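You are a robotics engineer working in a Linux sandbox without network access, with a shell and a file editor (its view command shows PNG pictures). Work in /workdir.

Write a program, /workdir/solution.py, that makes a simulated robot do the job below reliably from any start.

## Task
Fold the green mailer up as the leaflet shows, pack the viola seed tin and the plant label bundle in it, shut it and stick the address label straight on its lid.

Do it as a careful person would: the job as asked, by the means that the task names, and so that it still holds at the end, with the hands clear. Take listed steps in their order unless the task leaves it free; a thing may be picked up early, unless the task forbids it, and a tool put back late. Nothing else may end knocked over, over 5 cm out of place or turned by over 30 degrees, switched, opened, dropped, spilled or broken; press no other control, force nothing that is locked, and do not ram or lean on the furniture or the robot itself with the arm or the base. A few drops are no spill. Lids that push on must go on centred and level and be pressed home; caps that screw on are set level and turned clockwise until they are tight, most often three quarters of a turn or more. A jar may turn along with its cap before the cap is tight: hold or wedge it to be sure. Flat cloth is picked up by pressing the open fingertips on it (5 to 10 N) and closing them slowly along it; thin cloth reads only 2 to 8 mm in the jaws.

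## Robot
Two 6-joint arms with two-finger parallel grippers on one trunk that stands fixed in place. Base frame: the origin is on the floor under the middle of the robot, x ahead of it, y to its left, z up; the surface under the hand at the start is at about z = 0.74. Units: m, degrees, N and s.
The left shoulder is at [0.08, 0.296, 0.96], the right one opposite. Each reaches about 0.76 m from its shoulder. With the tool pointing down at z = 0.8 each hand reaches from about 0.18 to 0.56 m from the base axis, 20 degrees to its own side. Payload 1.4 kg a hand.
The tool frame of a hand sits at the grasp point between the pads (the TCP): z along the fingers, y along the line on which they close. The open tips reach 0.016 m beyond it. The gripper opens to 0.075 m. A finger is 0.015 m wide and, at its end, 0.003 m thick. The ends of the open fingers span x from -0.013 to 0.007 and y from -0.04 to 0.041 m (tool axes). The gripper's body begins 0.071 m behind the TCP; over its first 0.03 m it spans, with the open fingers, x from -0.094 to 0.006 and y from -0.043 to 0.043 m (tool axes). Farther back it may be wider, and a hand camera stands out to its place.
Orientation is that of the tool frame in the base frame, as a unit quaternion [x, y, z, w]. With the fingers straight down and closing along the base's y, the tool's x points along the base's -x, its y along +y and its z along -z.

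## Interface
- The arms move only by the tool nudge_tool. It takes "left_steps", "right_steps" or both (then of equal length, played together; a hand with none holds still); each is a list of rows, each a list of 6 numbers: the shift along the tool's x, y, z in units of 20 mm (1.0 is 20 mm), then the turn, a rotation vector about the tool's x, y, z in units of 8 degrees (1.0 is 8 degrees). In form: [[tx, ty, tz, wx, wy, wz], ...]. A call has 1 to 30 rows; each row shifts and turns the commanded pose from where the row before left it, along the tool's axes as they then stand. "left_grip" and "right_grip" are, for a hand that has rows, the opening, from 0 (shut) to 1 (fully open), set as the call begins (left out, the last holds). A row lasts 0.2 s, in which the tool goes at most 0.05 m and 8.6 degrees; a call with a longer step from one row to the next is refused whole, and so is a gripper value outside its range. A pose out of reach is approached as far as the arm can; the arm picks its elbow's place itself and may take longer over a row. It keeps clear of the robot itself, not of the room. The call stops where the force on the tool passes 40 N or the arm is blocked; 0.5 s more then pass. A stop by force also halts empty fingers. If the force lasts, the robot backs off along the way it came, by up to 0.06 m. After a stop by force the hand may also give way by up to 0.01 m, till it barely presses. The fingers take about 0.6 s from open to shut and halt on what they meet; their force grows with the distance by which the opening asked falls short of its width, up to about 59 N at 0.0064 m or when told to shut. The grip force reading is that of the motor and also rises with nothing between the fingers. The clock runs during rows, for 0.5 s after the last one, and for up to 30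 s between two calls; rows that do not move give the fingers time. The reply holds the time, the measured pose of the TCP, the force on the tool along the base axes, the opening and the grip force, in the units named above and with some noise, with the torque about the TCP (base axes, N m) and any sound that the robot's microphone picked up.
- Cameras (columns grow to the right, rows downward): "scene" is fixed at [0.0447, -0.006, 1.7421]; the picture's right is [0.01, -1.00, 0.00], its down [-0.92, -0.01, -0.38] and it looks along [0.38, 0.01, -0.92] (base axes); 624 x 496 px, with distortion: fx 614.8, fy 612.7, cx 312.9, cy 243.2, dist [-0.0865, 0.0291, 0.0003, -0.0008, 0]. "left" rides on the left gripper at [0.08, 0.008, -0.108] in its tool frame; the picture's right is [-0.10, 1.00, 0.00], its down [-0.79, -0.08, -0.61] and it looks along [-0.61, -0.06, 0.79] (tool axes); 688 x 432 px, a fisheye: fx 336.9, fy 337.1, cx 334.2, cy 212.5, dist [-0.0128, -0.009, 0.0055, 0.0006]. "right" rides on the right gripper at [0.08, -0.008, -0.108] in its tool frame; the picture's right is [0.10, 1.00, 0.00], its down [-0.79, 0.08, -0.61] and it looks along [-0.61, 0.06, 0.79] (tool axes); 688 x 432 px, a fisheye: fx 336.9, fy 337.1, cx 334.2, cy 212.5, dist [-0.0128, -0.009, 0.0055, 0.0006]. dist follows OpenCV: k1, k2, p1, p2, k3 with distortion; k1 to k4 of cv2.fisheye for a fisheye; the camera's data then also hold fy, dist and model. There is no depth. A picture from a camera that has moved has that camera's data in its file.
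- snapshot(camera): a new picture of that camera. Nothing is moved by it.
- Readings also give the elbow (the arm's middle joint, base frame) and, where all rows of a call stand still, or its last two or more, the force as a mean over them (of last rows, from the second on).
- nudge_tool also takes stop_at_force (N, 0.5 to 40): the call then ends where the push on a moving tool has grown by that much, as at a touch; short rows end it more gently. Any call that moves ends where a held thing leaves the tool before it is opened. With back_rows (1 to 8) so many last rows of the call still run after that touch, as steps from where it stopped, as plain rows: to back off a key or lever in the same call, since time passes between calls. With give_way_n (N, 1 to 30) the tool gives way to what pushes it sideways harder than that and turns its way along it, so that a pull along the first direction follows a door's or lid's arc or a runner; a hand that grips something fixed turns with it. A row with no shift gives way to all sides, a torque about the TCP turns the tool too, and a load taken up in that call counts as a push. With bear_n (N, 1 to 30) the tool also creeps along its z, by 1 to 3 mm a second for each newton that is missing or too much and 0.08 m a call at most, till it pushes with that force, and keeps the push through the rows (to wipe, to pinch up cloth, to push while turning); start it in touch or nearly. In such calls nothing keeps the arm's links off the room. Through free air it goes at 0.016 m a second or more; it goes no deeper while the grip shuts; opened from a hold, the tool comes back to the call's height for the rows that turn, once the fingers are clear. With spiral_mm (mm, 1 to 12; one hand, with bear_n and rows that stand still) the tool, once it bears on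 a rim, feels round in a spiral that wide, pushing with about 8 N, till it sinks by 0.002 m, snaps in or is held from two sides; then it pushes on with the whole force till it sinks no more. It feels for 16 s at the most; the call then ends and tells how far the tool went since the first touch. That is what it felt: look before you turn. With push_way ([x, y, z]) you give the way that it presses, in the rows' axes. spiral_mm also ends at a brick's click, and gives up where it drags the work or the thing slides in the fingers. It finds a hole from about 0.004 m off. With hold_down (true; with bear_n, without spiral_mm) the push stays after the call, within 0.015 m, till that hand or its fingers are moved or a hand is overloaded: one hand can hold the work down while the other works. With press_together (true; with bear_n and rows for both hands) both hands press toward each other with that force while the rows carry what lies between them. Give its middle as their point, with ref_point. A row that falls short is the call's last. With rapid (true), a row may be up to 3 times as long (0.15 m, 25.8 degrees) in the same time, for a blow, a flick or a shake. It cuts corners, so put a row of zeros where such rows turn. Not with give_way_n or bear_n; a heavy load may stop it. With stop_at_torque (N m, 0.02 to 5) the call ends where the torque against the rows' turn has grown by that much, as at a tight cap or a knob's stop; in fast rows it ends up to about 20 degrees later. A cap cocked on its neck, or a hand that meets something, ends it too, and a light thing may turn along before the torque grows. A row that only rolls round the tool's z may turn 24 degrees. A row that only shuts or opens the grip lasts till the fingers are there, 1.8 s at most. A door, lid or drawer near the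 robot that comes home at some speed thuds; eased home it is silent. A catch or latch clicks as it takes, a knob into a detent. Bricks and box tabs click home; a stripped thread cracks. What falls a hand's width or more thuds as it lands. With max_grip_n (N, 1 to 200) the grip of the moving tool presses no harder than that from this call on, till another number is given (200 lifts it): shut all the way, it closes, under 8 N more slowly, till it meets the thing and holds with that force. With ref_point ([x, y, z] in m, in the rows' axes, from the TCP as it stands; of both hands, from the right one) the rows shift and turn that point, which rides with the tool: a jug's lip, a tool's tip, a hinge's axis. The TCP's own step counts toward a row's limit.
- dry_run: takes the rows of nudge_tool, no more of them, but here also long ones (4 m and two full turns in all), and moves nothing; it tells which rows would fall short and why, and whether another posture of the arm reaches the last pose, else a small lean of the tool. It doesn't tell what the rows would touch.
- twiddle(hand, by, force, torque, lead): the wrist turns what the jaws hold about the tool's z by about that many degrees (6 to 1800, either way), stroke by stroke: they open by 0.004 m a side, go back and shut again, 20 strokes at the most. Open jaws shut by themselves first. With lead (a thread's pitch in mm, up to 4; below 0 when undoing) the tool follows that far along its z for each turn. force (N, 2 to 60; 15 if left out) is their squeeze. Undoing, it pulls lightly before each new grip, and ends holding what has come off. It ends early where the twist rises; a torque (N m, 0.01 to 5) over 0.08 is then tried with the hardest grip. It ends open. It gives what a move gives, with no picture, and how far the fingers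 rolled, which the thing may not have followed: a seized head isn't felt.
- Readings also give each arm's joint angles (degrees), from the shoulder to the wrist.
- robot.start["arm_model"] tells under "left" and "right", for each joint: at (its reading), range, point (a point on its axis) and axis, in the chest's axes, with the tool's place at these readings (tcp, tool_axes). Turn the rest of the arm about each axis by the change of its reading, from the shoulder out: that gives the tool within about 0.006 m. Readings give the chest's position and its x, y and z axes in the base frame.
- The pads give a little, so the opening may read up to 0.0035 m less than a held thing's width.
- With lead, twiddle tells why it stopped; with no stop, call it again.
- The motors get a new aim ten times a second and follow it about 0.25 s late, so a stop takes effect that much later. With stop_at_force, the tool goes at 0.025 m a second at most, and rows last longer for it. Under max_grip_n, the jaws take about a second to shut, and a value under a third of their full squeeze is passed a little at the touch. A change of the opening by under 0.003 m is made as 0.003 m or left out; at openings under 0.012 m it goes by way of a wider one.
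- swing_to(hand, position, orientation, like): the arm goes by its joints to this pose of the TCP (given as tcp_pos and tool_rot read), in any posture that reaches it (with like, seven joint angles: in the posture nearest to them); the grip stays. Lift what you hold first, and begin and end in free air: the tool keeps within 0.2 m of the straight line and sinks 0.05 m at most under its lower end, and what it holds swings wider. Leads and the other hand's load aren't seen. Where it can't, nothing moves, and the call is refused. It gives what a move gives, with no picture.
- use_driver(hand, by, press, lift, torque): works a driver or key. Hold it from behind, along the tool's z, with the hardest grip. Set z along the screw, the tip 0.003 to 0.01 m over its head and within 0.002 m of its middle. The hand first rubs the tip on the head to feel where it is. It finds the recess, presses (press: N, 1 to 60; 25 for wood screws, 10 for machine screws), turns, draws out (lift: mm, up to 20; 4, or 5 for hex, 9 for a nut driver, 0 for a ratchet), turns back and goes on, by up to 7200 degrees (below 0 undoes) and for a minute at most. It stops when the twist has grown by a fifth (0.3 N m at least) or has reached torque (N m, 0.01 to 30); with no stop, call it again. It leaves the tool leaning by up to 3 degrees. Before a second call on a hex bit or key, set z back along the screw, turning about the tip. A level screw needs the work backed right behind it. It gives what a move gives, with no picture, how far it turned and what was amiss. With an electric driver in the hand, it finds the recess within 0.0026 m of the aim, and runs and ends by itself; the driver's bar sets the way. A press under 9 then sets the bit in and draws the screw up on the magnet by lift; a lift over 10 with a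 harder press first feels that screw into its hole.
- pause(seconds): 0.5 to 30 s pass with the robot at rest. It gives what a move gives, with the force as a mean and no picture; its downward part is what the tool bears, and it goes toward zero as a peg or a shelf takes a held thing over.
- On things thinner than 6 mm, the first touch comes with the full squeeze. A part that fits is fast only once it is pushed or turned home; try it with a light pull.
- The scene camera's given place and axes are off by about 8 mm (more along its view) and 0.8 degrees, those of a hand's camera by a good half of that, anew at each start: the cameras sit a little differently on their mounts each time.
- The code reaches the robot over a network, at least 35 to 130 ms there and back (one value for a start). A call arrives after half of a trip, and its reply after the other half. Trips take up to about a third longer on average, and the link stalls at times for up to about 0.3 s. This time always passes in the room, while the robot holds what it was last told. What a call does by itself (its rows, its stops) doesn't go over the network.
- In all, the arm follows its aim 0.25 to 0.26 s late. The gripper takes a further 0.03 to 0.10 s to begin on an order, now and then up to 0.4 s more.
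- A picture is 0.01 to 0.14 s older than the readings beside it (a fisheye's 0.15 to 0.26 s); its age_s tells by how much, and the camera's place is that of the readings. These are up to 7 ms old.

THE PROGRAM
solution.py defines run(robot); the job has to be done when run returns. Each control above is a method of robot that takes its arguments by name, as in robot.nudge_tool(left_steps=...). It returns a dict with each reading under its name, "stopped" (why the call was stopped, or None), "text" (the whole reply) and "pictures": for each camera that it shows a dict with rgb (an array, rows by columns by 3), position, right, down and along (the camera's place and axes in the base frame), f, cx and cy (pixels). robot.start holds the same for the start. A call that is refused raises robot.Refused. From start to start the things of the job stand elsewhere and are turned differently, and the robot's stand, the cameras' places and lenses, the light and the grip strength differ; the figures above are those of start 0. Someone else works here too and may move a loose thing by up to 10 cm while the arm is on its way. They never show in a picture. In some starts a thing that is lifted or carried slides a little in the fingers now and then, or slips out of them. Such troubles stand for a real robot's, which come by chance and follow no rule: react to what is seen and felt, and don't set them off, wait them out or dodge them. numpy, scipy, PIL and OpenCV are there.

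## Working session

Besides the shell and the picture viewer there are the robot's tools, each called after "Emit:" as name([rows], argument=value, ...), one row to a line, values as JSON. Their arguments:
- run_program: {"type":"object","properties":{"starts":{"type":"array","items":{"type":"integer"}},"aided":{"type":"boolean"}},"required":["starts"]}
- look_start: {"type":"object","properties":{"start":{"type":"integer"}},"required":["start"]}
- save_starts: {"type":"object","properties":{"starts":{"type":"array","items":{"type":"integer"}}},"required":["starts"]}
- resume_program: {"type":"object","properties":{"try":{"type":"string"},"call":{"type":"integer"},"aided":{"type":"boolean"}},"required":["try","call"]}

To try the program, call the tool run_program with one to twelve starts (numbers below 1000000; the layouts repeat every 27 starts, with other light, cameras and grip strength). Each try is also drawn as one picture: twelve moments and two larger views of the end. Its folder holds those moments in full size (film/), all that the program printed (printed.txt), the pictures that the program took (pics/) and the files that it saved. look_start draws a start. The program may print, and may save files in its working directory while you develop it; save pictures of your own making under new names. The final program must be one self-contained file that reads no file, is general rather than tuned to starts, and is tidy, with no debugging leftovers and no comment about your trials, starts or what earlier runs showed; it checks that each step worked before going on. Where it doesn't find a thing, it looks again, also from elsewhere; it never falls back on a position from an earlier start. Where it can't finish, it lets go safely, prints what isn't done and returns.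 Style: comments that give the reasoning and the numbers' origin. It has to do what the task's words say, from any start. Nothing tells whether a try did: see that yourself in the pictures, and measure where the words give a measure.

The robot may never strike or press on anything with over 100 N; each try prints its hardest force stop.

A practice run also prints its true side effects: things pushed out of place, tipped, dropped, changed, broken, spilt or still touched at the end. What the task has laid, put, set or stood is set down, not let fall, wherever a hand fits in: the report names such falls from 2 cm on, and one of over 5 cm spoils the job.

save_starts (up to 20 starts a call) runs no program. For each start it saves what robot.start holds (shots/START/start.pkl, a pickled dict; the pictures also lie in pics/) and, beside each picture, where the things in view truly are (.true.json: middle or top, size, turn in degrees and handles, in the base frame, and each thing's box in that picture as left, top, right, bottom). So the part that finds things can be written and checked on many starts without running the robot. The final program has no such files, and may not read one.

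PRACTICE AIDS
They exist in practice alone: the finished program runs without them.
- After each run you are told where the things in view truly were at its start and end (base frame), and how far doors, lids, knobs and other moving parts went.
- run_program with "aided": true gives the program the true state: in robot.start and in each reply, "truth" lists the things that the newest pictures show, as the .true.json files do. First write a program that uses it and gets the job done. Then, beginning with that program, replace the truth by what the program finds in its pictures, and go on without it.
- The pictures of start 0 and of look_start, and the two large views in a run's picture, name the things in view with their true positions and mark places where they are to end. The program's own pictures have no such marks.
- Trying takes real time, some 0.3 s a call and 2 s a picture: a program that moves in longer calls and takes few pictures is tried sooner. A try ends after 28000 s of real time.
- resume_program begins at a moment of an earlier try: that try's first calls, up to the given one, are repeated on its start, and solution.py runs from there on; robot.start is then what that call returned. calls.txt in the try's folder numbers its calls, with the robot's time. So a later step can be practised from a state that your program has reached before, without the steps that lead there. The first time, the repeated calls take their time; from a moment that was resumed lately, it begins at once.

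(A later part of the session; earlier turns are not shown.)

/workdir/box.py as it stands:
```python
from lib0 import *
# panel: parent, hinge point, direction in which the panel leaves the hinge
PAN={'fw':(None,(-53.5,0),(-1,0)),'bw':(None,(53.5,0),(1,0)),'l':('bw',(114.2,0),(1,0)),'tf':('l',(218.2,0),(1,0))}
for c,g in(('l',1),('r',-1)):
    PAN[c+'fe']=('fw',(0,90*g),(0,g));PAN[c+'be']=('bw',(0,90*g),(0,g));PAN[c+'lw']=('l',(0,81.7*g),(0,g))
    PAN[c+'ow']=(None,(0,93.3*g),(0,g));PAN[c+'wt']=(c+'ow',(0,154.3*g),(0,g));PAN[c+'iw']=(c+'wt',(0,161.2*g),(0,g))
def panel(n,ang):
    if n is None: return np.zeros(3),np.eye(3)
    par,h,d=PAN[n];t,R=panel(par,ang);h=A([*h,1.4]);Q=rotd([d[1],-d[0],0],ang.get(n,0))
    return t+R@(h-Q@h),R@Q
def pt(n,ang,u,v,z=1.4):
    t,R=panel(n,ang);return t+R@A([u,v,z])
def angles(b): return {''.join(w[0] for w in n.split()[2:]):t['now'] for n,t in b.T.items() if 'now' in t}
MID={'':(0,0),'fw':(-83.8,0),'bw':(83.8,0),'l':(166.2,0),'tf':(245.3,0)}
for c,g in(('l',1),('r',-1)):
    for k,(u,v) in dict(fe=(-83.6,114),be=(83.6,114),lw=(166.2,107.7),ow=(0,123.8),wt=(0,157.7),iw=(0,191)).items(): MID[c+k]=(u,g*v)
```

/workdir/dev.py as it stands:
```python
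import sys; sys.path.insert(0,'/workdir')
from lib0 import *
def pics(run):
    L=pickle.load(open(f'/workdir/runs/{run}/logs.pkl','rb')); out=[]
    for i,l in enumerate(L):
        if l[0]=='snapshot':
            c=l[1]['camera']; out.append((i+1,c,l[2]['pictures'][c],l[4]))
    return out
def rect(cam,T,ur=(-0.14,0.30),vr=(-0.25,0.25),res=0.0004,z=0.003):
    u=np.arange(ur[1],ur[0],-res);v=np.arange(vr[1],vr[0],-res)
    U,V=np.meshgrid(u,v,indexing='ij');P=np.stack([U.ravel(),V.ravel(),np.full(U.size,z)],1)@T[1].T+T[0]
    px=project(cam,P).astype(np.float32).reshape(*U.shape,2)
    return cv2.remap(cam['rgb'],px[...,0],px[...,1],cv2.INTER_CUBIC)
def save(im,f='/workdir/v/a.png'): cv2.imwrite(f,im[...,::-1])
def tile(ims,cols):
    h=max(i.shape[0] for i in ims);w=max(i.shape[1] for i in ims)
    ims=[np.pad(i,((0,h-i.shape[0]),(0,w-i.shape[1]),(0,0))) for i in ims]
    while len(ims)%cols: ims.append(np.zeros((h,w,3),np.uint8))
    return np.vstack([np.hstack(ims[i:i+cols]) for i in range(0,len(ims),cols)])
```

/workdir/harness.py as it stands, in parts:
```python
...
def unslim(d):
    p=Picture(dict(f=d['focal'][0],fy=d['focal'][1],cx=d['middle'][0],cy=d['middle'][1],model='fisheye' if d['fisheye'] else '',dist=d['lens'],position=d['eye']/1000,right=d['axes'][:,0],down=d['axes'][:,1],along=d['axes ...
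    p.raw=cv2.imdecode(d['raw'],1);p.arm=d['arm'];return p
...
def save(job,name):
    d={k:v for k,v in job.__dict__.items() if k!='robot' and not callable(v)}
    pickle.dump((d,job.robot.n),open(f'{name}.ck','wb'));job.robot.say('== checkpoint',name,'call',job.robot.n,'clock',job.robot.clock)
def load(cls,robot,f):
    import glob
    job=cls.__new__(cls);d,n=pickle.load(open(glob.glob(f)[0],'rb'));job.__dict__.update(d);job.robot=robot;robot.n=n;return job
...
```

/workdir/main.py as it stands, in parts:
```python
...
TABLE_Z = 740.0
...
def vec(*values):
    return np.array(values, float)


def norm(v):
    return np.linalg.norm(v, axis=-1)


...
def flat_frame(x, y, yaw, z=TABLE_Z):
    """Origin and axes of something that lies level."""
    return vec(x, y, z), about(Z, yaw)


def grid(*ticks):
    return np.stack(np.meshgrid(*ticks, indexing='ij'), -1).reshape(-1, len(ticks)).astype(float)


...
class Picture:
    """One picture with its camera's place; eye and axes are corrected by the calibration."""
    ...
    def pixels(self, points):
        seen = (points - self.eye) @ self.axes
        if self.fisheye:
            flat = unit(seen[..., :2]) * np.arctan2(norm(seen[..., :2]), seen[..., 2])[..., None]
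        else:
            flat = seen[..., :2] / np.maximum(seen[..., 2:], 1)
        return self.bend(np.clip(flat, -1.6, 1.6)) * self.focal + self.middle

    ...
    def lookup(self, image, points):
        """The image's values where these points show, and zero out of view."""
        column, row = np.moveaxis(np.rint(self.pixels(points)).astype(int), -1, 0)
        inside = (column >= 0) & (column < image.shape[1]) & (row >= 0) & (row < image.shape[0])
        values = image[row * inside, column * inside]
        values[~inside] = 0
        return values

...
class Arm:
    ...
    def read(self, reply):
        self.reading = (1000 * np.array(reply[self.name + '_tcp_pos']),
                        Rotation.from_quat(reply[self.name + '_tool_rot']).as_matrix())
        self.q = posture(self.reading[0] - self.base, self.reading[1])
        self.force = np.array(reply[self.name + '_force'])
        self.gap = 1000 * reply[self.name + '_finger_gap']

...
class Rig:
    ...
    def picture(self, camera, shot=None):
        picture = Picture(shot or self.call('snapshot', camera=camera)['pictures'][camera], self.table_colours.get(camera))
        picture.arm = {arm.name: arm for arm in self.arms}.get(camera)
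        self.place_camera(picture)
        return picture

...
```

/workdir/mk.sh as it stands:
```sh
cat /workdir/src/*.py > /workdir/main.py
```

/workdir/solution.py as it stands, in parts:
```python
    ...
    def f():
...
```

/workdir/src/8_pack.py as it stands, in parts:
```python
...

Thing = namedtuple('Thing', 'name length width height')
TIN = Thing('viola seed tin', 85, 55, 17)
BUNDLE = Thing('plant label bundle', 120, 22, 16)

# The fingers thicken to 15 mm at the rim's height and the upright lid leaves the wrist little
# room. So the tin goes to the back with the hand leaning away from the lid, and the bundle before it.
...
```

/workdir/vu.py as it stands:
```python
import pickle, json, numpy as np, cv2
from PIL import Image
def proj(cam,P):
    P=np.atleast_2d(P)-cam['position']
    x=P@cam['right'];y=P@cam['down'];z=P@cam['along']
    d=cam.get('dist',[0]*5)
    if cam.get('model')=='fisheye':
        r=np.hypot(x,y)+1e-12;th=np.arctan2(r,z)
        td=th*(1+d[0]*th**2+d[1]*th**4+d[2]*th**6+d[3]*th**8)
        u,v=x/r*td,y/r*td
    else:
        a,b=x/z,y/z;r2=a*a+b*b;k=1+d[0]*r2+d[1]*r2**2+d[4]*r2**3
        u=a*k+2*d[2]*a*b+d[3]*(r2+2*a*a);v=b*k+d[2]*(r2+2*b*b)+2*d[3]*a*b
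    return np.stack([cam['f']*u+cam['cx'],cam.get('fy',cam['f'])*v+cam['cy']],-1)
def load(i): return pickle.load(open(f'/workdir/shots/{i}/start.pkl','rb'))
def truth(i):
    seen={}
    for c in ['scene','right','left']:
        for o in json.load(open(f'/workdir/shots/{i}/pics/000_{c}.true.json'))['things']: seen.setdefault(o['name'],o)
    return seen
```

Emit:
run_program(starts=[15,7,0,24,11,14], aided=true)

```text
start 15: the program ran to its end; ended at 91 s after 73 calls; force stops 0; side effects: none; picture: runs/092_start15/film.png
truly, at the start (base frame, m): green mailer middle [0.365, 0.149, 0.741], turned -111.0 degrees; viola seed tin middle [0.273, 0.47, 0.748], turned -131.0 degrees; green mailer inside top [0.368, 0.147, 0.743], turned -111.0 degrees; plant label bundle middle [0.537, 0.429, 0.748], turned -106.0 degrees; address label middle [0.515, -0.128, 0.815], turned -94.0 degrees; green mailer right wall top middle [0.308, 0.002, 0.741], turned to 0.0 degrees (shut 90.0, open 0.0); green mailer right inner wall middle [0.296, -0.03, 0.741], turned to 0.0 degrees (shut 90.0, open 0.0); green mailer right outer wall middle [0.32, 0.033, 0.741], turned to -0.0 degrees (shut 90.0, open 0.0); green mailer right front ear middle [0.247, 0.073, 0.741], turned to -0.0 degrees (shut 90.0, open 0.0); green mailer left front ear middle [0.328, 0.284, 0.741], turned to -0.0 degrees (shut 90.0, open 0.0); green mailer left inner wall middle [0.433, 0.327, 0.741], turned to 0.0 degrees (shut 90.0, open 0.0); green mailer left wall top middle [0.421, 0.296, 0.741], turned to 0.0 degrees (shut 90.0, open 0.0); green mailer left outer wall middle [0.409, 0.265, 0.741], turned to -0.0 degrees (shut 90.0, open 0.0); green mailer right back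 ear middle [0.401, 0.013, 0.741], turned to 0.0 degrees (shut 90.0, open 0.0); green mailer front wall middle [0.286, 0.179, 0.741], turned to 0.0 degrees (shut 90.0, open 0.0); green mailer left back ear middle [0.482, 0.225, 0.741], turned to 0.0 degrees (shut 90.0, open 0.0)
truly, at the end (base frame, m): green mailer middle [0.365, 0.149, 0.741], turned -111.0 degrees; viola seed tin middle [0.273, 0.47, 0.748], turned -131.0 degrees; green mailer inside top [0.368, 0.147, 0.743], turned -111.0 degrees; plant label bundle middle [0.537, 0.429, 0.748], turned -106.0 degrees; address label middle [0.515, -0.128, 0.815], turned -94.0 degrees; label feeder middle [0.556, -0.131, 0.777], turned -94.0 degrees; green mailer right back ear middle [0.401, 0.013, 0.741], turned to 0.0 degrees (shut 90.0, open 0.0); green mailer right inner wall middle [0.296, -0.03, 0.741], turned to 0.0 degrees (shut 90.0, open 0.0); green mailer right lid wing middle [0.483, -0.008, 0.741], turned to 0.0 degrees (shut 90.0, open 0.0); green mailer right wall top middle [0.308, 0.002, 0.741], turned to 0.0 degrees (shut 90.0, open 0.0); green mailer left inner wall middle [0.433, 0.327, 0.741], turned to 0.0 degrees (shut 90.0, open 0.0); green mailer right outer wall middle [0.32, 0.033, 0.741], turned to -0.0 degrees (shut 90.0, open 0.0); green mailer left wall top middle [0.421, 0.296, 0.741], turned to 0.0 degrees (shut 90.0, open 0.0); cover card middle [0.528, 0.635, 0.751], turned -91.0 degrees; green mailer left outer wall middle [0.409, 0.265, 0.741], turned to -0.0 degrees (shut 90.0, open 0.0); green mailer left back ear middle [0.482, 0.225, 0.741], turned to 0.0 degrees (shut 90.0, open 0.0)
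truly, parts that move: green mailer right wall top turns from 90 (shut) to 0 (open) degrees: 0 at the start, 0 to 0 on the way, 0 at the end; green mailer right inner wall turns from 90 (shut) to 0 (open) degrees: 0 at the start, 0 to 0 on the way, 0 at the end; green mailer right outer wall turns from 90 (shut) to 0 (open) degrees: -0 at the start, -0 to -0 on the way, -0 at the end; green mailer right front ear turns from 90 (shut) to 0 (open) degrees: -0 at the start, -0 to -0 on the way, -0 at the end; green mailer left front ear turns from 90 (shut) to 0 (open) degrees: -0 at the start, -0 to -0 on the way, -0 at the end; green mailer left inner wall turns from 90 (shut) to 0 (open) degrees: 0 at the start, 0 to 0 on the way, 0 at the end; green mailer left wall top turns from 90 (shut) to 0 (open) degrees: 0 at the start, 0 to 0 on the way, 0 at the end; green mailer left outer wall turns from 90 (shut) to 0 (open) degrees: -0 at the start, -0 to -0 on the way, -0 at the end

start 7: the program ran to its end; ended at 96 s after 73 calls; force stops 0; side effects: none; picture: runs/092_start7/film.png
truly, at the start (base frame, m): green mailer middle [0.319, 0.037, 0.741], turned -98.0 degrees; viola seed tin middle [0.314, 0.444, 0.748], turned -5.0 degrees; green mailer inside top [0.323, 0.037, 0.743], turned -98.0 degrees; plant label bundle middle [0.495, 0.25, 0.748], turned 23.0 degrees; address label middle [0.369, -0.28, 0.815], turned -91.0 degrees; green mailer right outer wall middle [0.301, -0.085, 0.741], turned to -0.0 degrees (shut 90.0, open 0.0); green mailer right front ear middle [0.221, -0.063, 0.741], turned to -0.0 degrees (shut 90.0, open 0.0); green mailer front wall middle [0.236, 0.05, 0.741], turned to 0.0 degrees (shut 90.0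, open 0.0); green mailer right wall top middle [0.296, -0.119, 0.741], turned to 0.0 degrees (shut 90.0, open 0.0); green mailer right back ear middle [0.384, -0.087, 0.741], turned to 0.0 degrees (shut 90.0, open 0.0); green mailer right inner wall middle [0.291, -0.152, 0.741], turned to 0.0 degrees (shut 90.0, open 0.0); green mailer back wall middle [0.402, 0.025, 0.741], turned to -0.0 degrees (shut 90.0, open 0.0); green mailer left inner wall middle [0.347, 0.227, 0.741], turned to 0.0 degrees (shut 90.0, open 0.0); green mailer left wall top middle [0.342, 0.194, 0.741], turned to 0.0 degrees (shut 90.0, open 0.0); green mailer left outer wall middle [0.337, 0.16, 0.741], turned to -0.0 degrees (shut 90.0, open 0.0); green mailer left front ear middle [0.254, 0.162, 0.741], turned to -0.0 degrees (shut 90.0, open 0.0)
truly, at the end (base frame, m): green mailer middle [0.319, 0.037, 0.741], turned -98.0 degrees; viola seed tin middle [0.314, 0.444, 0.748], turned -5.0 degrees; green mailer inside top [0.323, 0.037, 0.743], turned -98.0 degrees; plant label bundle middle [0.495, 0.25, 0.748], turned 23.0 degrees; address label middle [0.369, -0.28, 0.815], turned -91.0 degrees; label feeder middle [0.41, -0.28, 0.777], turned -91.0 degrees; green mailer right inner wall middle [0.291, -0.152, 0.741], turned to 0.0 degrees (shut 90.0, open 0.0); green mailer left back ear middle [0.418, 0.138, 0.741], turned to 0.0 degrees (shut 90.0, open 0.0); green mailer left lid wing middle [0.499, 0.116, 0.741], turned to 0.0 degrees (shut 90.0, open 0.0); green mailer left inner wall middle [0.347, 0.227, 0.741], turned to 0.0 degrees (shut 90.0, open 0.0); green mailer right wall top middle [0.296, -0.119, 0.741], turned to 0.0 degrees (shut 90.0, open 0.0); green mailer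 left wall top middle [0.342, 0.194, 0.741], turned to 0.0 degrees (shut 90.0, open 0.0); green mailer left outer wall middle [0.337, 0.16, 0.741], turned to -0.0 degrees (shut 90.0, open 0.0); green mailer right outer wall middle [0.301, -0.085, 0.741], turned to -0.0 degrees (shut 90.0, open 0.0); green mailer right front ear middle [0.221, -0.063, 0.741], turned to -0.0 degrees (shut 90.0, open 0.0); green mailer right back ear middle [0.384, -0.087, 0.741], turned to 0.0 degrees (shut 90.0, open 0.0)
truly, parts that move: green mailer right outer wall turns from 90 (shut) to 0 (open) degrees: -0 at the start, -0 to -0 on the way, -0 at the end; green mailer right front ear turns from 90 (shut) to 0 (open) degrees: -0 at the start, -0 to -0 on the way, -0 at the end; green mailer front wall turns from 90 (shut) to 0 (open) degrees: 0 at the start, 0 to 0 on the way, 0 at the end; green mailer right wall top turns from 90 (shut) to 0 (open) degrees: 0 at the start, 0 to 0 on the way, 0 at the end; green mailer right back ear turns from 90 (shut) to 0 (open) degrees: 0 at the start, 0 to 0 on the way, 0 at the end; green mailer right inner wall turns from 90 (shut) to 0 (open) degrees: 0 at the start, 0 to 0 on the way, 0 at the end; green mailer back wall turns from 90 (shut) to 0 (open) degrees: -0 at the start, -0 to -0 on the way, -0 at the end; green mailer left inner wall turns from 90 (shut) to 0 (open) degrees: 0 at the start, 0 to 0 on the way, 0 at the end

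start 0: the program ran to its end; ended at 102 s after 73 calls; force stops 0; side effects: none; picture: runs/092_start0/film.png
truly, at the start (base frame, m): green mailer middle [0.262, 0.03, 0.741], turned -84.0 degrees; viola seed tin middle [0.348, 0.322, 0.748], turned -77.0 degrees; green mailer inside top [0.266, 0.03, 0.743], turned -84.0 degrees; plant label bundle middle [0.457, 0.369, 0.748], turned -151.0 degrees; address label middle [0.477, -0.25, 0.815], turned -65.0 degrees; green mailer right outer wall middle [0.276, -0.094, 0.741], turned to -0.0 degrees (shut 90.0, open 0.0); green mailer right back ear middle [0.357, -0.074, 0.741], turned to 0.0 degrees (shut 90.0, open 0.0); green mailer back wall middle [0.346, 0.039, 0.741], turned to -0.0 degrees (shut 90.0, open 0.0); green mailer right wall top middle [0.279, -0.127, 0.741], turned to 0.0 degrees (shut 90.0, open 0.0); green mailer left back ear middle [0.332, 0.151, 0.741], turned to 0.0 degrees (shut 90.0, open 0.0); green mailer right front ear middle [0.192, -0.092, 0.741], turned to -0.0 degrees (shut 90.0, open 0.0); green mailer front wall middle [0.179, 0.02, 0.741], turned to 0.0 degrees (shut 90.0, open 0.0); green mailer left lid wing middle [0.417, 0.151, 0.741], turned to 0.0 degrees (shut 90.0, open 0.0); green mailer left inner wall middle [0.242, 0.22, 0.741], turned to 0.0 degrees (shut 90.0, open 0.0); green mailer right inner wall middle [0.283, -0.16, 0.741], turned to 0.0 degrees (shut 90.0, open 0.0); green mailer left wall top middle [0.245, 0.186, 0.741], turned to 0.0 degrees (shut 90.0, open 0.0)
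truly, at the end (base frame, m): green mailer middle [0.262, 0.03, 0.741], turned -84.0 degrees; viola seed tin middle [0.348, 0.322, 0.748], turned -77.0 degrees; green mailer inside top [0.266, 0.03, 0.743], turned -84.0 degrees; plant label bundle middle [0.457, 0.369, 0.748], turned -151.0 degrees; address label middle [0.477, -0.25, 0.815], turned -65.0 degrees; label feeder middle [0.513, -0.233, 0.777], turned -65.0 degrees; green mailer right inner wall middle [0.283, -0.16, 0.741], turned to 0.0 degrees (shut 90.0, open 0.0); cover card middle [0.478, 0.535, 0.751], turned -91.0 degrees; blue blotter middle [0.393, 0.535, 0.751], turned -89.0 degrees; green mailer right wall top middle [0.279, -0.127, 0.741], turned to 0.0 degrees (shut 90.0, open 0.0); batten rest middle [0.356, 0.535, 0.744], turned -90.0 degrees; green mailer right back ear middle [0.357, -0.074, 0.741], turned to 0.0 degrees (shut 90.0, open 0.0); cover card middle [0.308, 0.535, 0.751], turned -89.0 degrees; green mailer right outer wall middle [0.276, -0.094, 0.741], turned to -0.0 degrees (shut 90.0, open 0.0); green mailer left lid wing middle [0.417, 0.151, 0.741], turned to 0.0 degrees (shut 90.0, open 0.0); green mailer right lid wing middle [0.439, -0.056, 0.741], turned to 0.0 degrees (shut 90.0, open 0.0)
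truly, parts that move: green mailer right outer wall turns from 90 (shut) to 0 (open) degrees: -0 at the start, -0 to -0 on the way, -0 at the end; green mailer right back ear turns from 90 (shut) to 0 (open) degrees: 0 at the start, 0 to 0 on the way, 0 at the end; green mailer back wall turns from 90 (shut) to 0 (open) degrees: -0 at the start, -0 to -0 on the way, -0 at the end; green mailer right wall top turns from 90 (shut) to 0 (open) degrees: 0 at the start, 0 to 0 on the way, 0 at the end; green mailer left back ear turns from 90 (shut) to 0 (open) degrees: 0 at the start, 0 to 0 on the way, 0 at the end; green mailer right front ear turns from 90 (shut) to 0 (open) degrees: -0 at the start, -0 to -0 on the way, -0 at the end; green mailer front wall turns from 90 (shut) to 0 (open) degrees: 0 at the start, 0 to 0 on the way, 0 at the end; green mailer left lid wing turns from 90 (shut) to 0 (open) degrees: 0 at the start, 0 to 0 on the way, 0 at the end

start 24: the program ran to its end; ended at 90 s after 73 calls; force stops 0; side effects: none; picture: runs/092_start24/film.png
truly, at the start (base frame, m): green mailer middle [0.386, 0.042, 0.741], turned -124.0 degrees; viola seed tin middle [0.335, 0.32, 0.748], turned -94.0 degrees; green mailer inside top [0.389, 0.04, 0.743], turned -124.0 degrees; plant label bundle middle [0.439, 0.267, 0.748], turned 76.0 degrees; address label middle [0.519, -0.405, 0.815], turned -88.0 degrees; green mailer right wall top middle [0.297, -0.088, 0.741], turned to 0.0 degrees (shut 90.0, open 0.0); green mailer right inner wall middle [0.278, -0.116, 0.741], turned to 0.0 degrees (shut 90.0, open 0.0); green mailer right outer wall middle [0.316, -0.06, 0.741], turned to -0.0 degrees (shut 90.0, open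 0.0); green mailer right back ear middle [0.39, -0.098, 0.741], turned to 0.0 degrees (shut 90.0, open 0.0); green mailer left front ear middle [0.382, 0.182, 0.741], turned to -0.0 degrees (shut 90.0, open 0.0); green mailer right front ear middle [0.254, -0.005, 0.741], turned to -0.0 degrees (shut 90.0, open 0.0); green mailer front wall middle [0.317, 0.089, 0.741], turned to 0.0 degrees (shut 90.0, open 0.0); green mailer right lid wing middle [0.465, -0.138, 0.741], turned to 0.0 degrees (shut 90.0, open 0.0); green mailer left outer wall middle [0.456, 0.145, 0.741], turned to -0.0 degrees (shut 90.0, open 0.0); green mailer left wall top middle [0.475, 0.173, 0.741], turned to 0.0 degrees (shut 90.0, open 0.0); green mailer left inner wall middle [0.494, 0.2, 0.741], turned to 0.0 degrees (shut 90.0, open 0.0)
truly, at the end (base frame, m): green mailer middle [0.386, 0.042, 0.741], turned -124.0 degrees; viola seed tin middle [0.335, 0.32, 0.748], turned -94.0 degrees; green mailer inside top [0.389, 0.04, 0.743], turned -124.0 degrees; plant label bundle middle [0.439, 0.267, 0.748], turned 76.0 degrees; address label middle [0.519, -0.405, 0.815], turned -88.0 degrees; green mailer left inner wall middle [0.494, 0.2, 0.741], turned to 0.0 degrees (shut 90.0, open 0.0); green mailer left wall top middle [0.475, 0.173, 0.741], turned to 0.0 degrees (shut 90.0, open 0.0); green mailer left front ear middle [0.382, 0.182, 0.741], turned to -0.0 degrees (shut 90.0, open 0.0); label feeder middle [0.559, -0.404, 0.777], turned -88.0 degrees; green mailer left outer wall middle [0.456, 0.145, 0.741], turned to -0.0 degrees (shut 90.0, open 0.0); green mailer left back ear middle [0.518, 0.089, 0.741], turned to 0.0 degrees (shut 90.0, open 0.0); green mailer front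 wall middle [0.317, 0.089, 0.741], turned to 0.0 degrees (shut 90.0, open 0.0); cover card middle [0.408, 0.485, 0.751], turned -89.0 degrees; batten rest middle [0.456, 0.485, 0.744], turned -90.0 degrees; blue blotter middle [0.493, 0.485, 0.751], turned -89.0 degrees; pink blotter middle [0.323, 0.485, 0.751], turned -91.0 degrees
truly, parts that move: green mailer right wall top turns from 90 (shut) to 0 (open) degrees: 0 at the start, 0 to 0 on the way, 0 at the end; green mailer right inner wall turns from 90 (shut) to 0 (open) degrees: 0 at the start, 0 to 0 on the way, 0 at the end; green mailer right outer wall turns from 90 (shut) to 0 (open) degrees: -0 at the start, -0 to -0 on the way, -0 at the end; green mailer right back ear turns from 90 (shut) to 0 (open) degrees: 0 at the start, 0 to 0 on the way, 0 at the end; green mailer left front ear turns from 90 (shut) to 0 (open) degrees: -0 at the start, -0 to -0 on the way, -0 at the end; green mailer right front ear turns from 90 (shut) to 0 (open) degrees: -0 at the start, -0 to -0 on the way, -0 at the end; green mailer front wall turns from 90 (shut) to 0 (open) degrees: 0 at the start, 0 to 0 on the way, 0 at the end; green mailer right lid wing turns from 90 (shut) to 0 (open) degrees: 0 at the start, 0 to 0 on the way, 0 at the end

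start 11: the program ran to its end; ended at 88 s after 73 calls; force stops 0; side effects: none; picture: runs/092_start11/film.png
truly, at the start (base frame, m): green mailer middle [0.43, -0.149, 0.741], turned -75.0 degrees; viola seed tin middle [0.385, 0.247, 0.748], turned -30.0 degrees; green mailer inside top [0.434, -0.148, 0.743], turned -75.0 degrees; plant label bundle middle [0.567, 0.11, 0.748], turned 60.0 degrees; address label middle [0.605, -0.357, 0.815], turned -64.0 degrees; green mailer front wall middle [0.35, -0.171, 0.741], turned to 0.0 degrees (shut 90.0, open 0.0); green mailer left inner wall middle [0.38, 0.035, 0.741], turned to 0.0 degrees (shut 90.0, open 0.0); green mailer right front ear middle [0.381, -0.28, 0.741], turned to -0.0 degrees (shut 90.0, open 0.0); green mailer left wall top middle [0.388, 0.003, 0.741], turned to 0.0 degrees (shut 90.0, open 0.0); green mailer left outer wall middle [0.397, -0.029, 0.741], turned to -0.0 degrees (shut 90.0, open 0.0); green mailer left front ear middle [0.321, -0.061, 0.741], turned to -0.0 degrees (shut 90.0, open 0.0); green mailer right outer wall middle [0.463, -0.268, 0.741], turned to -0.0 degrees (shut 90.0, open 0.0); green mailer right wall top middle [0.472, -0.301, 0.741], turned to 0.0 degrees (shut 90.0, open 0.0); green mailer left back ear middle [0.48, -0.018, 0.741], turned to 0.0 degrees (shut 90.0, open 0.0); green mailer right inner wall middle [0.481, -0.333, 0.741], turned to 0.0 degrees (shut 90.0, open 0.0); green mailer back wall middle [0.512, -0.126, 0.741], turned to -0.0 degrees (shut 90.0, open 0.0)
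truly, at the end (base frame, m): green mailer middle [0.43, -0.149, 0.741], turned -75.0 degrees; viola seed tin middle [0.385, 0.247, 0.748], turned -30.0 degrees; green mailer inside top [0.434, -0.148, 0.743], turned -75.0 degrees; plant label bundle middle [0.567, 0.11, 0.748], turned 60.0 degrees; address label middle [0.605, -0.357, 0.815], turned -64.0 degrees; green mailer right inner wall middle [0.481, -0.333, 0.741], turned to 0.0 degrees (shut 90.0, open 0.0); green mailer right wall top middle [0.472, -0.301, 0.741], turned to 0.0 degrees (shut 90.0, open 0.0); green mailer left lid wing middle [0.563, -0.004, 0.741], turned to 0.0 degrees (shut 90.0, open 0.0); label feeder middle [0.642, -0.339, 0.777], turned -64.0 degrees; green mailer right outer wall middle [0.463, -0.268, 0.741], turned to -0.0 degrees (shut 90.0, open 0.0); green mailer left back ear middle [0.48, -0.018, 0.741], turned to 0.0 degrees (shut 90.0, open 0.0); green mailer right front ear middle [0.381, -0.28, 0.741], turned to -0.0 degrees (shut 90.0, open 0.0); green mailer right back ear middle [0.54, -0.236, 0.741], turned to 0.0 degrees (shut 90.0, open 0.0); green mailer left inner wall middle [0.38, 0.035, 0.741], turned to 0.0 degrees (shut 90.0, open 0.0); green mailer left wall top middle [0.388, 0.003, 0.741], turned to 0.0 degrees (shut 90.0, open 0.0); green mailer left outer wall middle [0.397, -0.029, 0.741], turned to -0.0 degrees (shut 90.0, open 0.0)
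truly, parts that move: green mailer front wall turns from 90 (shut) to 0 (open) degrees: 0 at the start, 0 to 0 on the way, 0 at the end; green mailer left inner wall turns from 90 (shut) to 0 (open) degrees: 0 at the start, 0 to 0 on the way, 0 at the end; green mailer right front ear turns from 90 (shut) to 0 (open) degrees: -0 at the start, -0 to -0 on the way, -0 at the end; green mailer left wall top turns from 90 (shut) to 0 (open) degrees: 0 at the start, 0 to 0 on the way, 0 at the end; green mailer left outer wall turns from 90 (shut) to 0 (open) degrees: -0 at the start, -0 to -0 on the way, -0 at the end; green mailer left front ear turns from 90 (shut) to 0 (open) degrees: -0 at the start, -0 to -0 on the way, -0 at the end; green mailer right outer wall turns from 90 (shut) to 0 (open) degrees: -0 at the start, -0 to -0 on the way, -0 at the end; green mailer right wall top turns from 90 (shut) to 0 (open) degrees: 0 at the start, 0 to 0 on the way, 0 at the end

start 14: the program ran to its end; ended at 103 s after 73 calls; force stops 0; side effects: none; picture: runs/092_start14/film.png
truly, at the start (base frame, m): green mailer middle [0.411, 0.073, 0.741], turned -65.0 degrees; viola seed tin middle [0.407, 0.384, 0.748], turned 114.0 degrees; green mailer inside top [0.415, 0.075, 0.743], turned -65.0 degrees; plant label bundle middle [0.511, 0.346, 0.748], turned 97.0 degrees; address label middle [0.58, -0.241, 0.815], turned -118.0 degrees; green mailer left inner wall middle [0.331, 0.247, 0.741], turned to 0.0 degrees (shut 90.0, open 0.0); green mailer left wall top middle [0.345, 0.216, 0.741], turned to 0.0 degrees (shut 90.0, open 0.0); green mailer left outer wall middle [0.359, 0.186, 0.741], turned to -0.0 degrees (shut 90.0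, open 0.0); green mailer left front ear middle [0.289, 0.142, 0.741], turned to -0.0 degrees (shut 90.0, open 0.0); green mailer front wall middle [0.335, 0.038, 0.741], turned to 0.0 degrees (shut 90.0, open 0.0); green mailer right front ear middle [0.383, -0.065, 0.741], turned to -0.0 degrees (shut 90.0, open 0.0); green mailer left back ear middle [0.439, 0.211, 0.741], turned to 0.0 degrees (shut 90.0, open 0.0); green mailer right outer wall middle [0.463, -0.04, 0.741], turned to -0.0 degrees (shut 90.0, open 0.0); green mailer left lid wing middle [0.519, 0.237, 0.741], turned to 0.0 degrees (shut 90.0, open 0.0); green mailer back wall middle [0.488, 0.108, 0.741], turned to -0.0 degrees (shut 90.0, open 0.0); green mailer right wall top middle [0.477, -0.071, 0.741], turned to 0.0 degrees (shut 90.0, open 0.0)
truly, at the end (base frame, m): green mailer middle [0.411, 0.073, 0.741], turned -65.0 degrees; viola seed tin middle [0.407, 0.384, 0.748], turned 114.0 degrees; green mailer inside top [0.415, 0.075, 0.743], turned -65.0 degrees; plant label bundle middle [0.511, 0.346, 0.748], turned 97.0 degrees; address label middle [0.58, -0.241, 0.815], turned -118.0 degrees; green mailer right inner wall middle [0.491, -0.101, 0.741], turned to 0.0 degrees (shut 90.0, open 0.0); green mailer right wall top middle [0.477, -0.071, 0.741], turned to 0.0 degrees (shut 90.0, open 0.0); label feeder middle [0.616, -0.261, 0.777], turned -118.0 degrees; green mailer left lid wing middle [0.519, 0.237, 0.741], turned to 0.0 degrees (shut 90.0, open 0.0); green mailer right outer wall middle [0.463, -0.04, 0.741], turned to -0.0 degrees (shut 90.0, open 0.0); green mailer right front ear middle [0.383, -0.065, 0.741], turned to -0.0 degrees (shut 90.0, open 0.0); green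 mailer left back ear middle [0.439, 0.211, 0.741], turned to 0.0 degrees (shut 90.0, open 0.0); green mailer right back ear middle [0.533, 0.004, 0.741], turned to 0.0 degrees (shut 90.0, open 0.0); green mailer left inner wall middle [0.331, 0.247, 0.741], turned to 0.0 degrees (shut 90.0, open 0.0); green mailer tuck flap middle [0.634, 0.175, 0.741], turned to -0.0 degrees (shut 90.0, open 0.0); green mailer lid middle [0.562, 0.142, 0.741], turned to -0.0 degrees (shut 90.0, open 0.0)
truly, parts that move: green mailer left inner wall turns from 90 (shut) to 0 (open) degrees: 0 at the start, 0 to 0 on the way, 0 at the end; green mailer left wall top turns from 90 (shut) to 0 (open) degrees: 0 at the start, 0 to 0 on the way, 0 at the end; green mailer left outer wall turns from 90 (shut) to 0 (open) degrees: -0 at the start, -0 to -0 on the way, -0 at the end; green mailer left front ear turns from 90 (shut) to 0 (open) degrees: -0 at the start, -0 to -0 on the way, -0 at the end; green mailer front wall turns from 90 (shut) to 0 (open) degrees: 0 at the start, 0 to 0 on the way, 0 at the end; green mailer right front ear turns from 90 (shut) to 0 (open) degrees: -0 at the start, -0 to -0 on the way, -0 at the end; green mailer left back ear turns from 90 (shut) to 0 (open) degrees: 0 at the start, 0 to 0 on the way, 0 at the end; green mailer right outer wall turns from 90 (shut) to 0 (open) degrees: -0 at the start, -0 to -0 on the way, -0 at the end
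```

```bash
cd /workdir; for d in runs/092*; do echo $d; cat $d/log.txt; done; cat > sv.py <<'E'
from harness import *
from dev import save,tile
import glob
def survey(n):
    D=pickle.load(open(glob.glob(f'/workdir/runs/092_start{n}/survey.pkl')[0],'rb'));return D
N=(15,7,0,24,11,14)
if __name__=='__main__':
    ims=[]
    for n in N[:4]:
        D=survey(n)
        for k,(h,s) in D['hover'].items(): ims.append(cv2.resize(unslim(h).raw,None,fx=.75,fy=.75,interpolation=cv2.INTER_AREA))
    save(tile(ims,3))
E
python sv.py
```

```text
runs/092_start0
== checkpoint cal call 59 clock 82.3
62 LOOK [262  30   6] 
runs/092_start11
== checkpoint cal call 59 clock 72.1
62 LOOK [ 431 -149   15]  ex 0.51
runs/092_start14
== checkpoint cal call 59 clock 88.1
62 LOOK [411  73  24]  ex 0.72
runs/092_start15
== checkpoint cal call 59 clock 74.4
62 LOOK [365 149 -21] 
runs/092_start24
== checkpoint cal call 59 clock 74.5
62 LOOK [386  42 -34]  ex 0.82
runs/092_start7
== checkpoint cal call 59 clock 80.5
62 LOOK [319  37  -8]  ex 0.78
```

View /workdir/v/a.png

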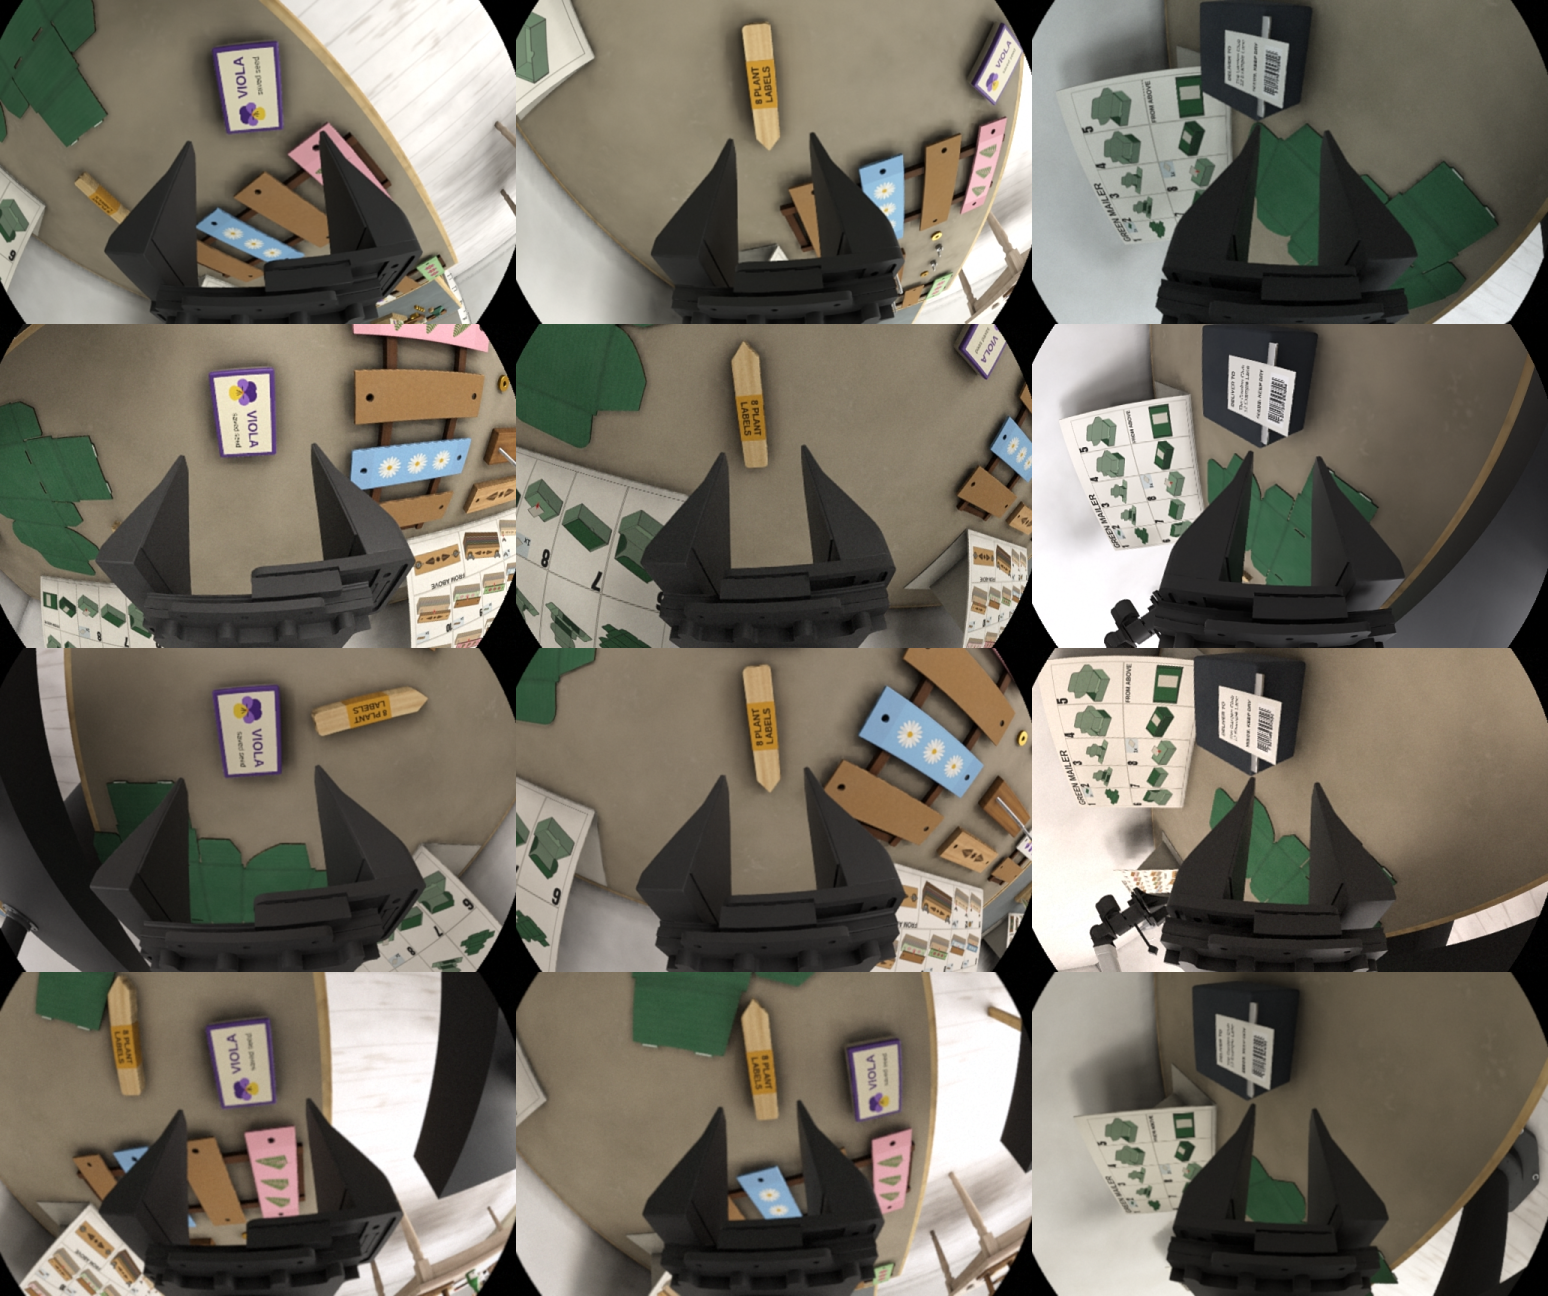

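```bash
cd /workdir; cat > sv1.py <<'E'
from sv import *
np.set_printoptions(precision=2)
def fr(t,z):
    c=np.array(t['centre'])*1000;return flat_frame(c[0],c[1],t['yaw']+(0 if t['size'][0]>t['size'][1] else 90),z)
def col(p,f,pts): return np.median(p.lookup(p.rgb,f[0]+np.array(pts,float)@f[1].T),0)
ims=[]
for n in N:
    D=survey(n);T=D['T'];H={k:[unslim(x) for x in v] for k,v in D['hover'].items()}
    ft,fb,fl=fr(T['viola seed tin'],757),fr(T['plant label bundle'],756),fr(T['address label'],815)
    t,b,l=H['viola seed tin'][0],H['plant label bundle'][0],H['address label'][0]
    s=H['address label'][1];s2=H['viola seed tin'][1]
    print(n,'face',col(t,ft,grid((-20,0,20),(-19,19),[0])),'band',col(b,fb,grid((-19,19),(-6,0,6),[0])),'wood',col(b,fb,grid((-35,35),(-6,0,6),[0])),'label',col(l,fl,grid((-30,0,30),(-26,26),[0])),col(s2,fl,grid((-30,0,30),(-26,26),[0])),'feeder',col(l,fl,grid((60,70),(-30,30),[0])),col(s2,fl,grid((60,70),(-30,30),[0])))
    def rect(p,f,res=.5,a=75,b=45):
        U,V=np.meshgrid(np.arange(-a,a,res),np.arange(b,-b,-res));px=p.pixels(f[0]+np.stack([U,V,0*U],-1)@f[1].T).astype(np.float32)
        im=cv2.remap(np.clip(p.rgb*110,0,255).astype(np.uint8),px[...,0],px[...,1],cv2.INTER_LINEAR);cv2.drawMarker(im,(int(a/res),int(b/res)),(255,0,0),0,8);return im
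    ims+=[rect(t,ft),rect(b,fb),rect(l,fl),rect(s2,fl)]
save(tile(ims,4))
E
python sv1.py
```

```text
15 face [1.6  1.64 1.78] band [1.56 1.26 0.9 ] wood [1.7  1.57 1.36] label [1.39 1.47 1.68] [1.39 1.5  1.73] feeder [0.32 0.37 0.46] [0.39 0.45 0.57]
7 face [2.08 2.2  2.31] band [1.13 0.93 0.77] wood [1.32 1.24 1.06] label [1.22 1.32 1.51] [0.92 0.99 1.13] feeder [0.42 0.49 0.61] [0.31 0.36 0.46]
0 face [1.59 1.67 1.75] band [1.51 1.32 0.92] wood [1.63 1.52 1.31] label [1.69 1.81 2.05] [1.65 1.76 2.01] feeder [0.4  0.46 0.57] [0.38 0.44 0.55]
24 face [1.73 1.83 1.89] band [1.57 1.38 0.93] wood [1.65 1.54 1.29] label [1.5  1.61 1.84] [1.47 1.58 1.8 ] feeder [0.33 0.38 0.47] [0.38 0.44 0.54]
11 face [1.1  1.07 1.39] band [1.34 1.14 0.73] wood [1.33 1.12 0.7 ] label [1.69 1.81 2.04] [1.63 1.75 2.  ] feeder [0.37 0.43 0.54] [0.38 0.44 0.56]
14 face [1.77 1.85 1.92] band [1.25 1.07 0.74] wood [1.31 1.2  1.02] label [1.32 1.41 1.6 ] [1.74 1.87 2.16] feeder [0.26 0.3  0.37] [0.36 0.41 0.53]
```

View /workdir/v/a.png

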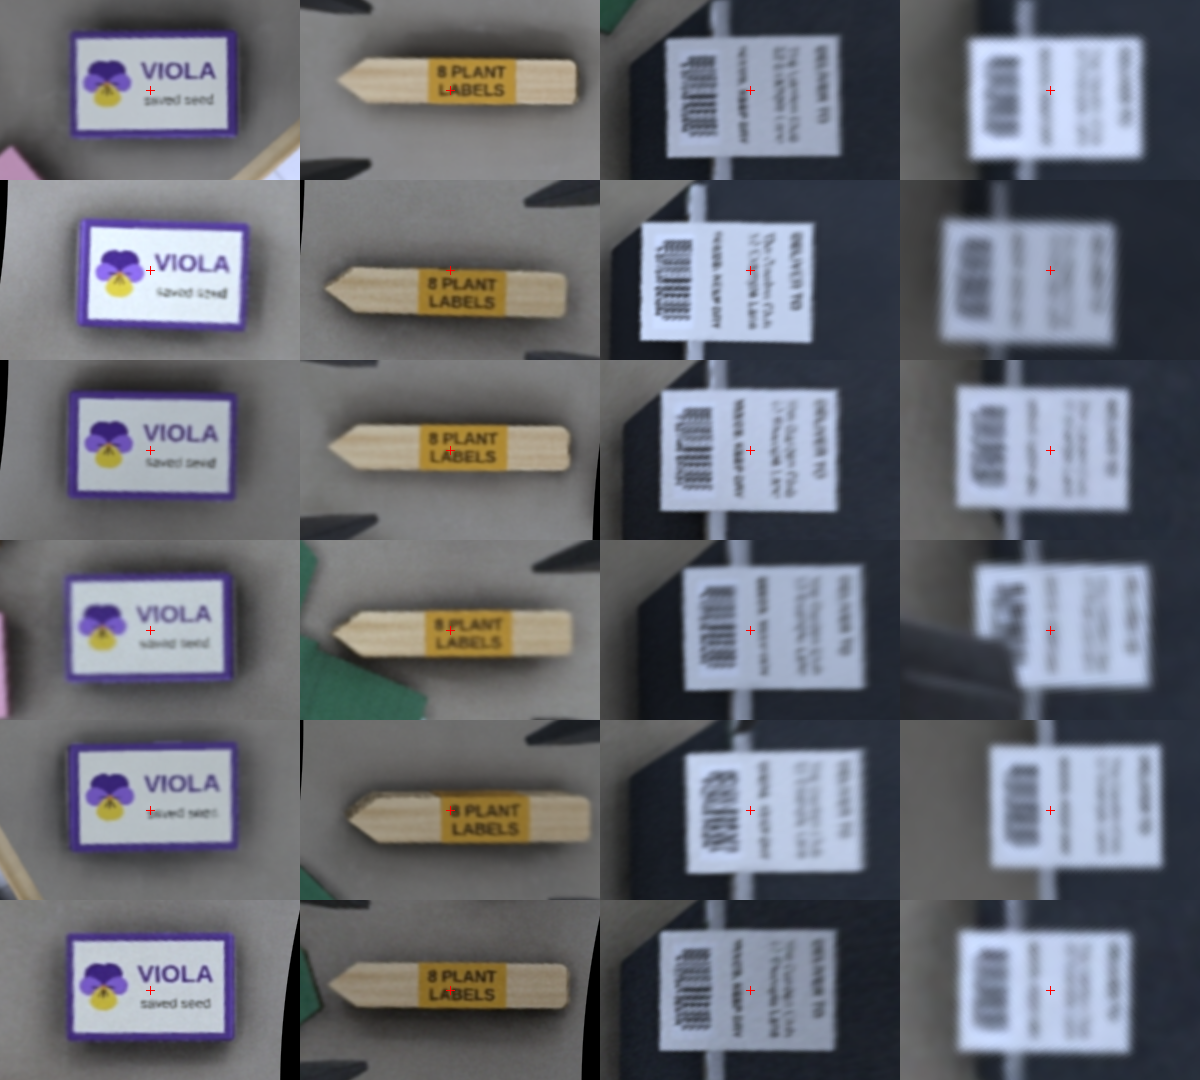

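```bash
cd /workdir; cat > src/6_survey.py <<'E'
# ---------------------------------------------------------------------------- the rest of the table

# patches are the rectangles that one sees from above, outermost first, with their colours.
Thing = namedtuple('Thing', 'name length width height patches')
TIN = Thing('viola seed tin', 85, 55, 17, ((99, 69, (0.9, 0.9, 0.9)), (84, 54, (0.7, 0.5, 1.3)), (77, 47, (1.5, 1.5, 1.7))))
BUNDLE = Thing('plant label bundle', 120, 22, 16, ((140, 42, (0.9, 0.9, 0.9)), (112, 23, (1.6, 1.5, 1.25)), (43, 23, (1.4, 1.1, 0.5))))
LABEL = Thing('address label', 85, 60, 75, ((105, 100, (0.4, 0.45, 0.55)), (85, 60, (1.5, 1.6, 1.8))))
# Brightness, then two colour differences. These count for more, since shadows leave them alone.
OPPONENTS = np.array([[1, 1, 1], [5, 0, -5], [4, -8, 4]], np.float32).T

Sighting = namedtuple('Sighting', 'score frame')


def ticks(span, step):
    count = int(span / step / 2)
    return step * np.arange(-count, count + 1)


def template(thing, step):
    along, across = (ticks(side, step) for side in thing.patches[0][:2])
    image = np.zeros((len(along), len(across), 3)) + thing.patches[0][2]
    for length, width, colour in thing.patches[1:]:
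        cover = np.outer(*(np.clip((side / 2 - abs(t)) / step + 0.5, 0, 1) for side, t in ((length, along), (width, across))))
        image += cover[..., None] * (colour - image)
    return image.astype(np.float32) @ OPPONENTS


def locate(thing, picture, centre, reach, rise=0):
    """The level thing near centre that looks most like it, by correlation from coarse to fine."""
    colours, yaw, z = picture.rgb @ OPPONENTS, 0, TABLE_Z + thing.height + rise
    for step, reach, turns in ((3, reach, ticks(180, 8)), (1, 6, ticks(12, 2)), (0.5, 2, ticks(3, 0.3))):
        model, found = template(thing, step), []
        along, across = (ticks(side + 2 * reach, step) for side in thing.patches[0][:2])
        flat = grid(along, across, [0]).reshape(len(along), len(across), 3)
        for turn in yaw + turns:
            origin, axes = flat_frame(*centre[:2], turn, z)
            points = origin + flat @ axes.T
            view = cv2.remap(colours, picture.pixels(points).astype(np.float32), None, cv2.INTER_LINEAR)
            scores = np.nan_to_num(cv2.matchTemplate(view, model, cv2.TM_CCOEFF_NORMED))
            row, column = np.unravel_index(scores.argmax(), scores.shape)
            found.append((scores.max(), turn, points[row + len(model) // 2, column + model.shape[1] // 2]))
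        score, yaw, centre = max(found, key=lambda f: f[0])
    return Sighting(score, flat_frame(*centre[:2], (yaw + 90) % 180 - 90, z - thing.height))
E
python - <<'E'
s=open('/workdir/src/8_pack.py').read()
s=s.replace("""Thing = namedtuple('Thing', 'name length width height')
TIN = Thing('viola seed tin', 85, 55, 17)
BUNDLE = Thing('plant label bundle', 120, 22, 16)

""","")
open('/workdir/src/8_pack.py','w').write(s)
E
sh mk.sh; cat > sv2.py <<'E'
from sv import *
from vu import load as ld,truth
def err(s,t):
    c=np.array(t['centre'])*1000;y=t['yaw']+(0 if t['size'][0]>t['size'][1] else 90);o,a=s.frame
    return norm(o[:2]-c[:2]),(np.degrees(np.arctan2(a[1,0],a[0,0]))-y+90)%180-90
C={TIN:(420,300),BUNDLE:(420,300),LABEL:(460,-290)}
if __name__=='__main__':
  res={th:([],[]) for th in C};t0=time.time()
  for i in range(27):
    p=Picture(ld(i)['pictures']['scene']);T=truth(i)
    for th in C:
        s=locate(th,p,vec(*C[th]),300)
        if th.name in T: d,a=err(s,T[th.name])
        else: d=999
        res[th][int(d>40)].append(round(float(s.score),2))
  print(time.time()-t0)
  for th in C: print(th.name,'hit',sorted(res[th][0]),'\n  miss',sorted(res[th][1]))
  for n in N:
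    D=survey(n);print(n,end=' ')
    for th in C:
        t=D['T'][th.name];s=locate(th,unslim(D['hover'][th.name][0]),np.array(t['centre'])*1000,130);print('%.2f %.0f %.1f |'%(s.score,*err(s,t)),end=' ')
    print()
E
python sv2.py
```

```text
33.05324983596802
viola seed tin hit [0.45, 0.48, 0.51, 0.57, 0.58, 0.58, 0.6, 0.6, 0.6, 0.61] 
  miss [0.36, 0.39, 0.4, 0.4, 0.41, 0.41, 0.41, 0.42, 0.42, 0.43, 0.43, 0.43, 0.44, 0.44, 0.44, 0.45, 0.46]
plant label bundle hit [0.45, 0.49, 0.51, 0.57, 0.58, 0.61, 0.74, 0.81, 0.83, 0.83, 0.84, 0.84, 0.85, 0.87, 0.88] 
  miss [0.4, 0.41, 0.41, 0.43, 0.43, 0.46, 0.47, 0.49, 0.51, 0.52, 0.53, 0.58]
address label hit [0.65, 0.68, 0.85, 0.88, 0.88, 0.89, 0.89, 0.89, 0.89, 0.89, 0.89, 0.9, 0.9, 0.9, 0.9, 0.9, 0.9, 0.9, 0.9, 0.91, 0.91, 0.91, 0.92] 
  miss [0.66, 0.69, 0.69, 0.75]
15 0.71 3 0.4 | 0.89 11 -0.6 | 0.89 3 0.9 | 
7 0.71 7 -1.6 | 0.90 12 -1.6 | 0.88 13 -0.7 | 
0 0.72 3 -0.7 | 0.91 6 -0.4 | 0.86 1 -0.1 | 
24 0.72 2 0.6 | 0.88 9 -0.0 | 0.86 11 0.6 | 
11 0.71 7 0.9 | 0.88 17 0.3 | 0.91 12 0.9 | 
14 0.72 2 0.3 | 0.86 6 -0.4 | 0.88 2 0.0 | 
```

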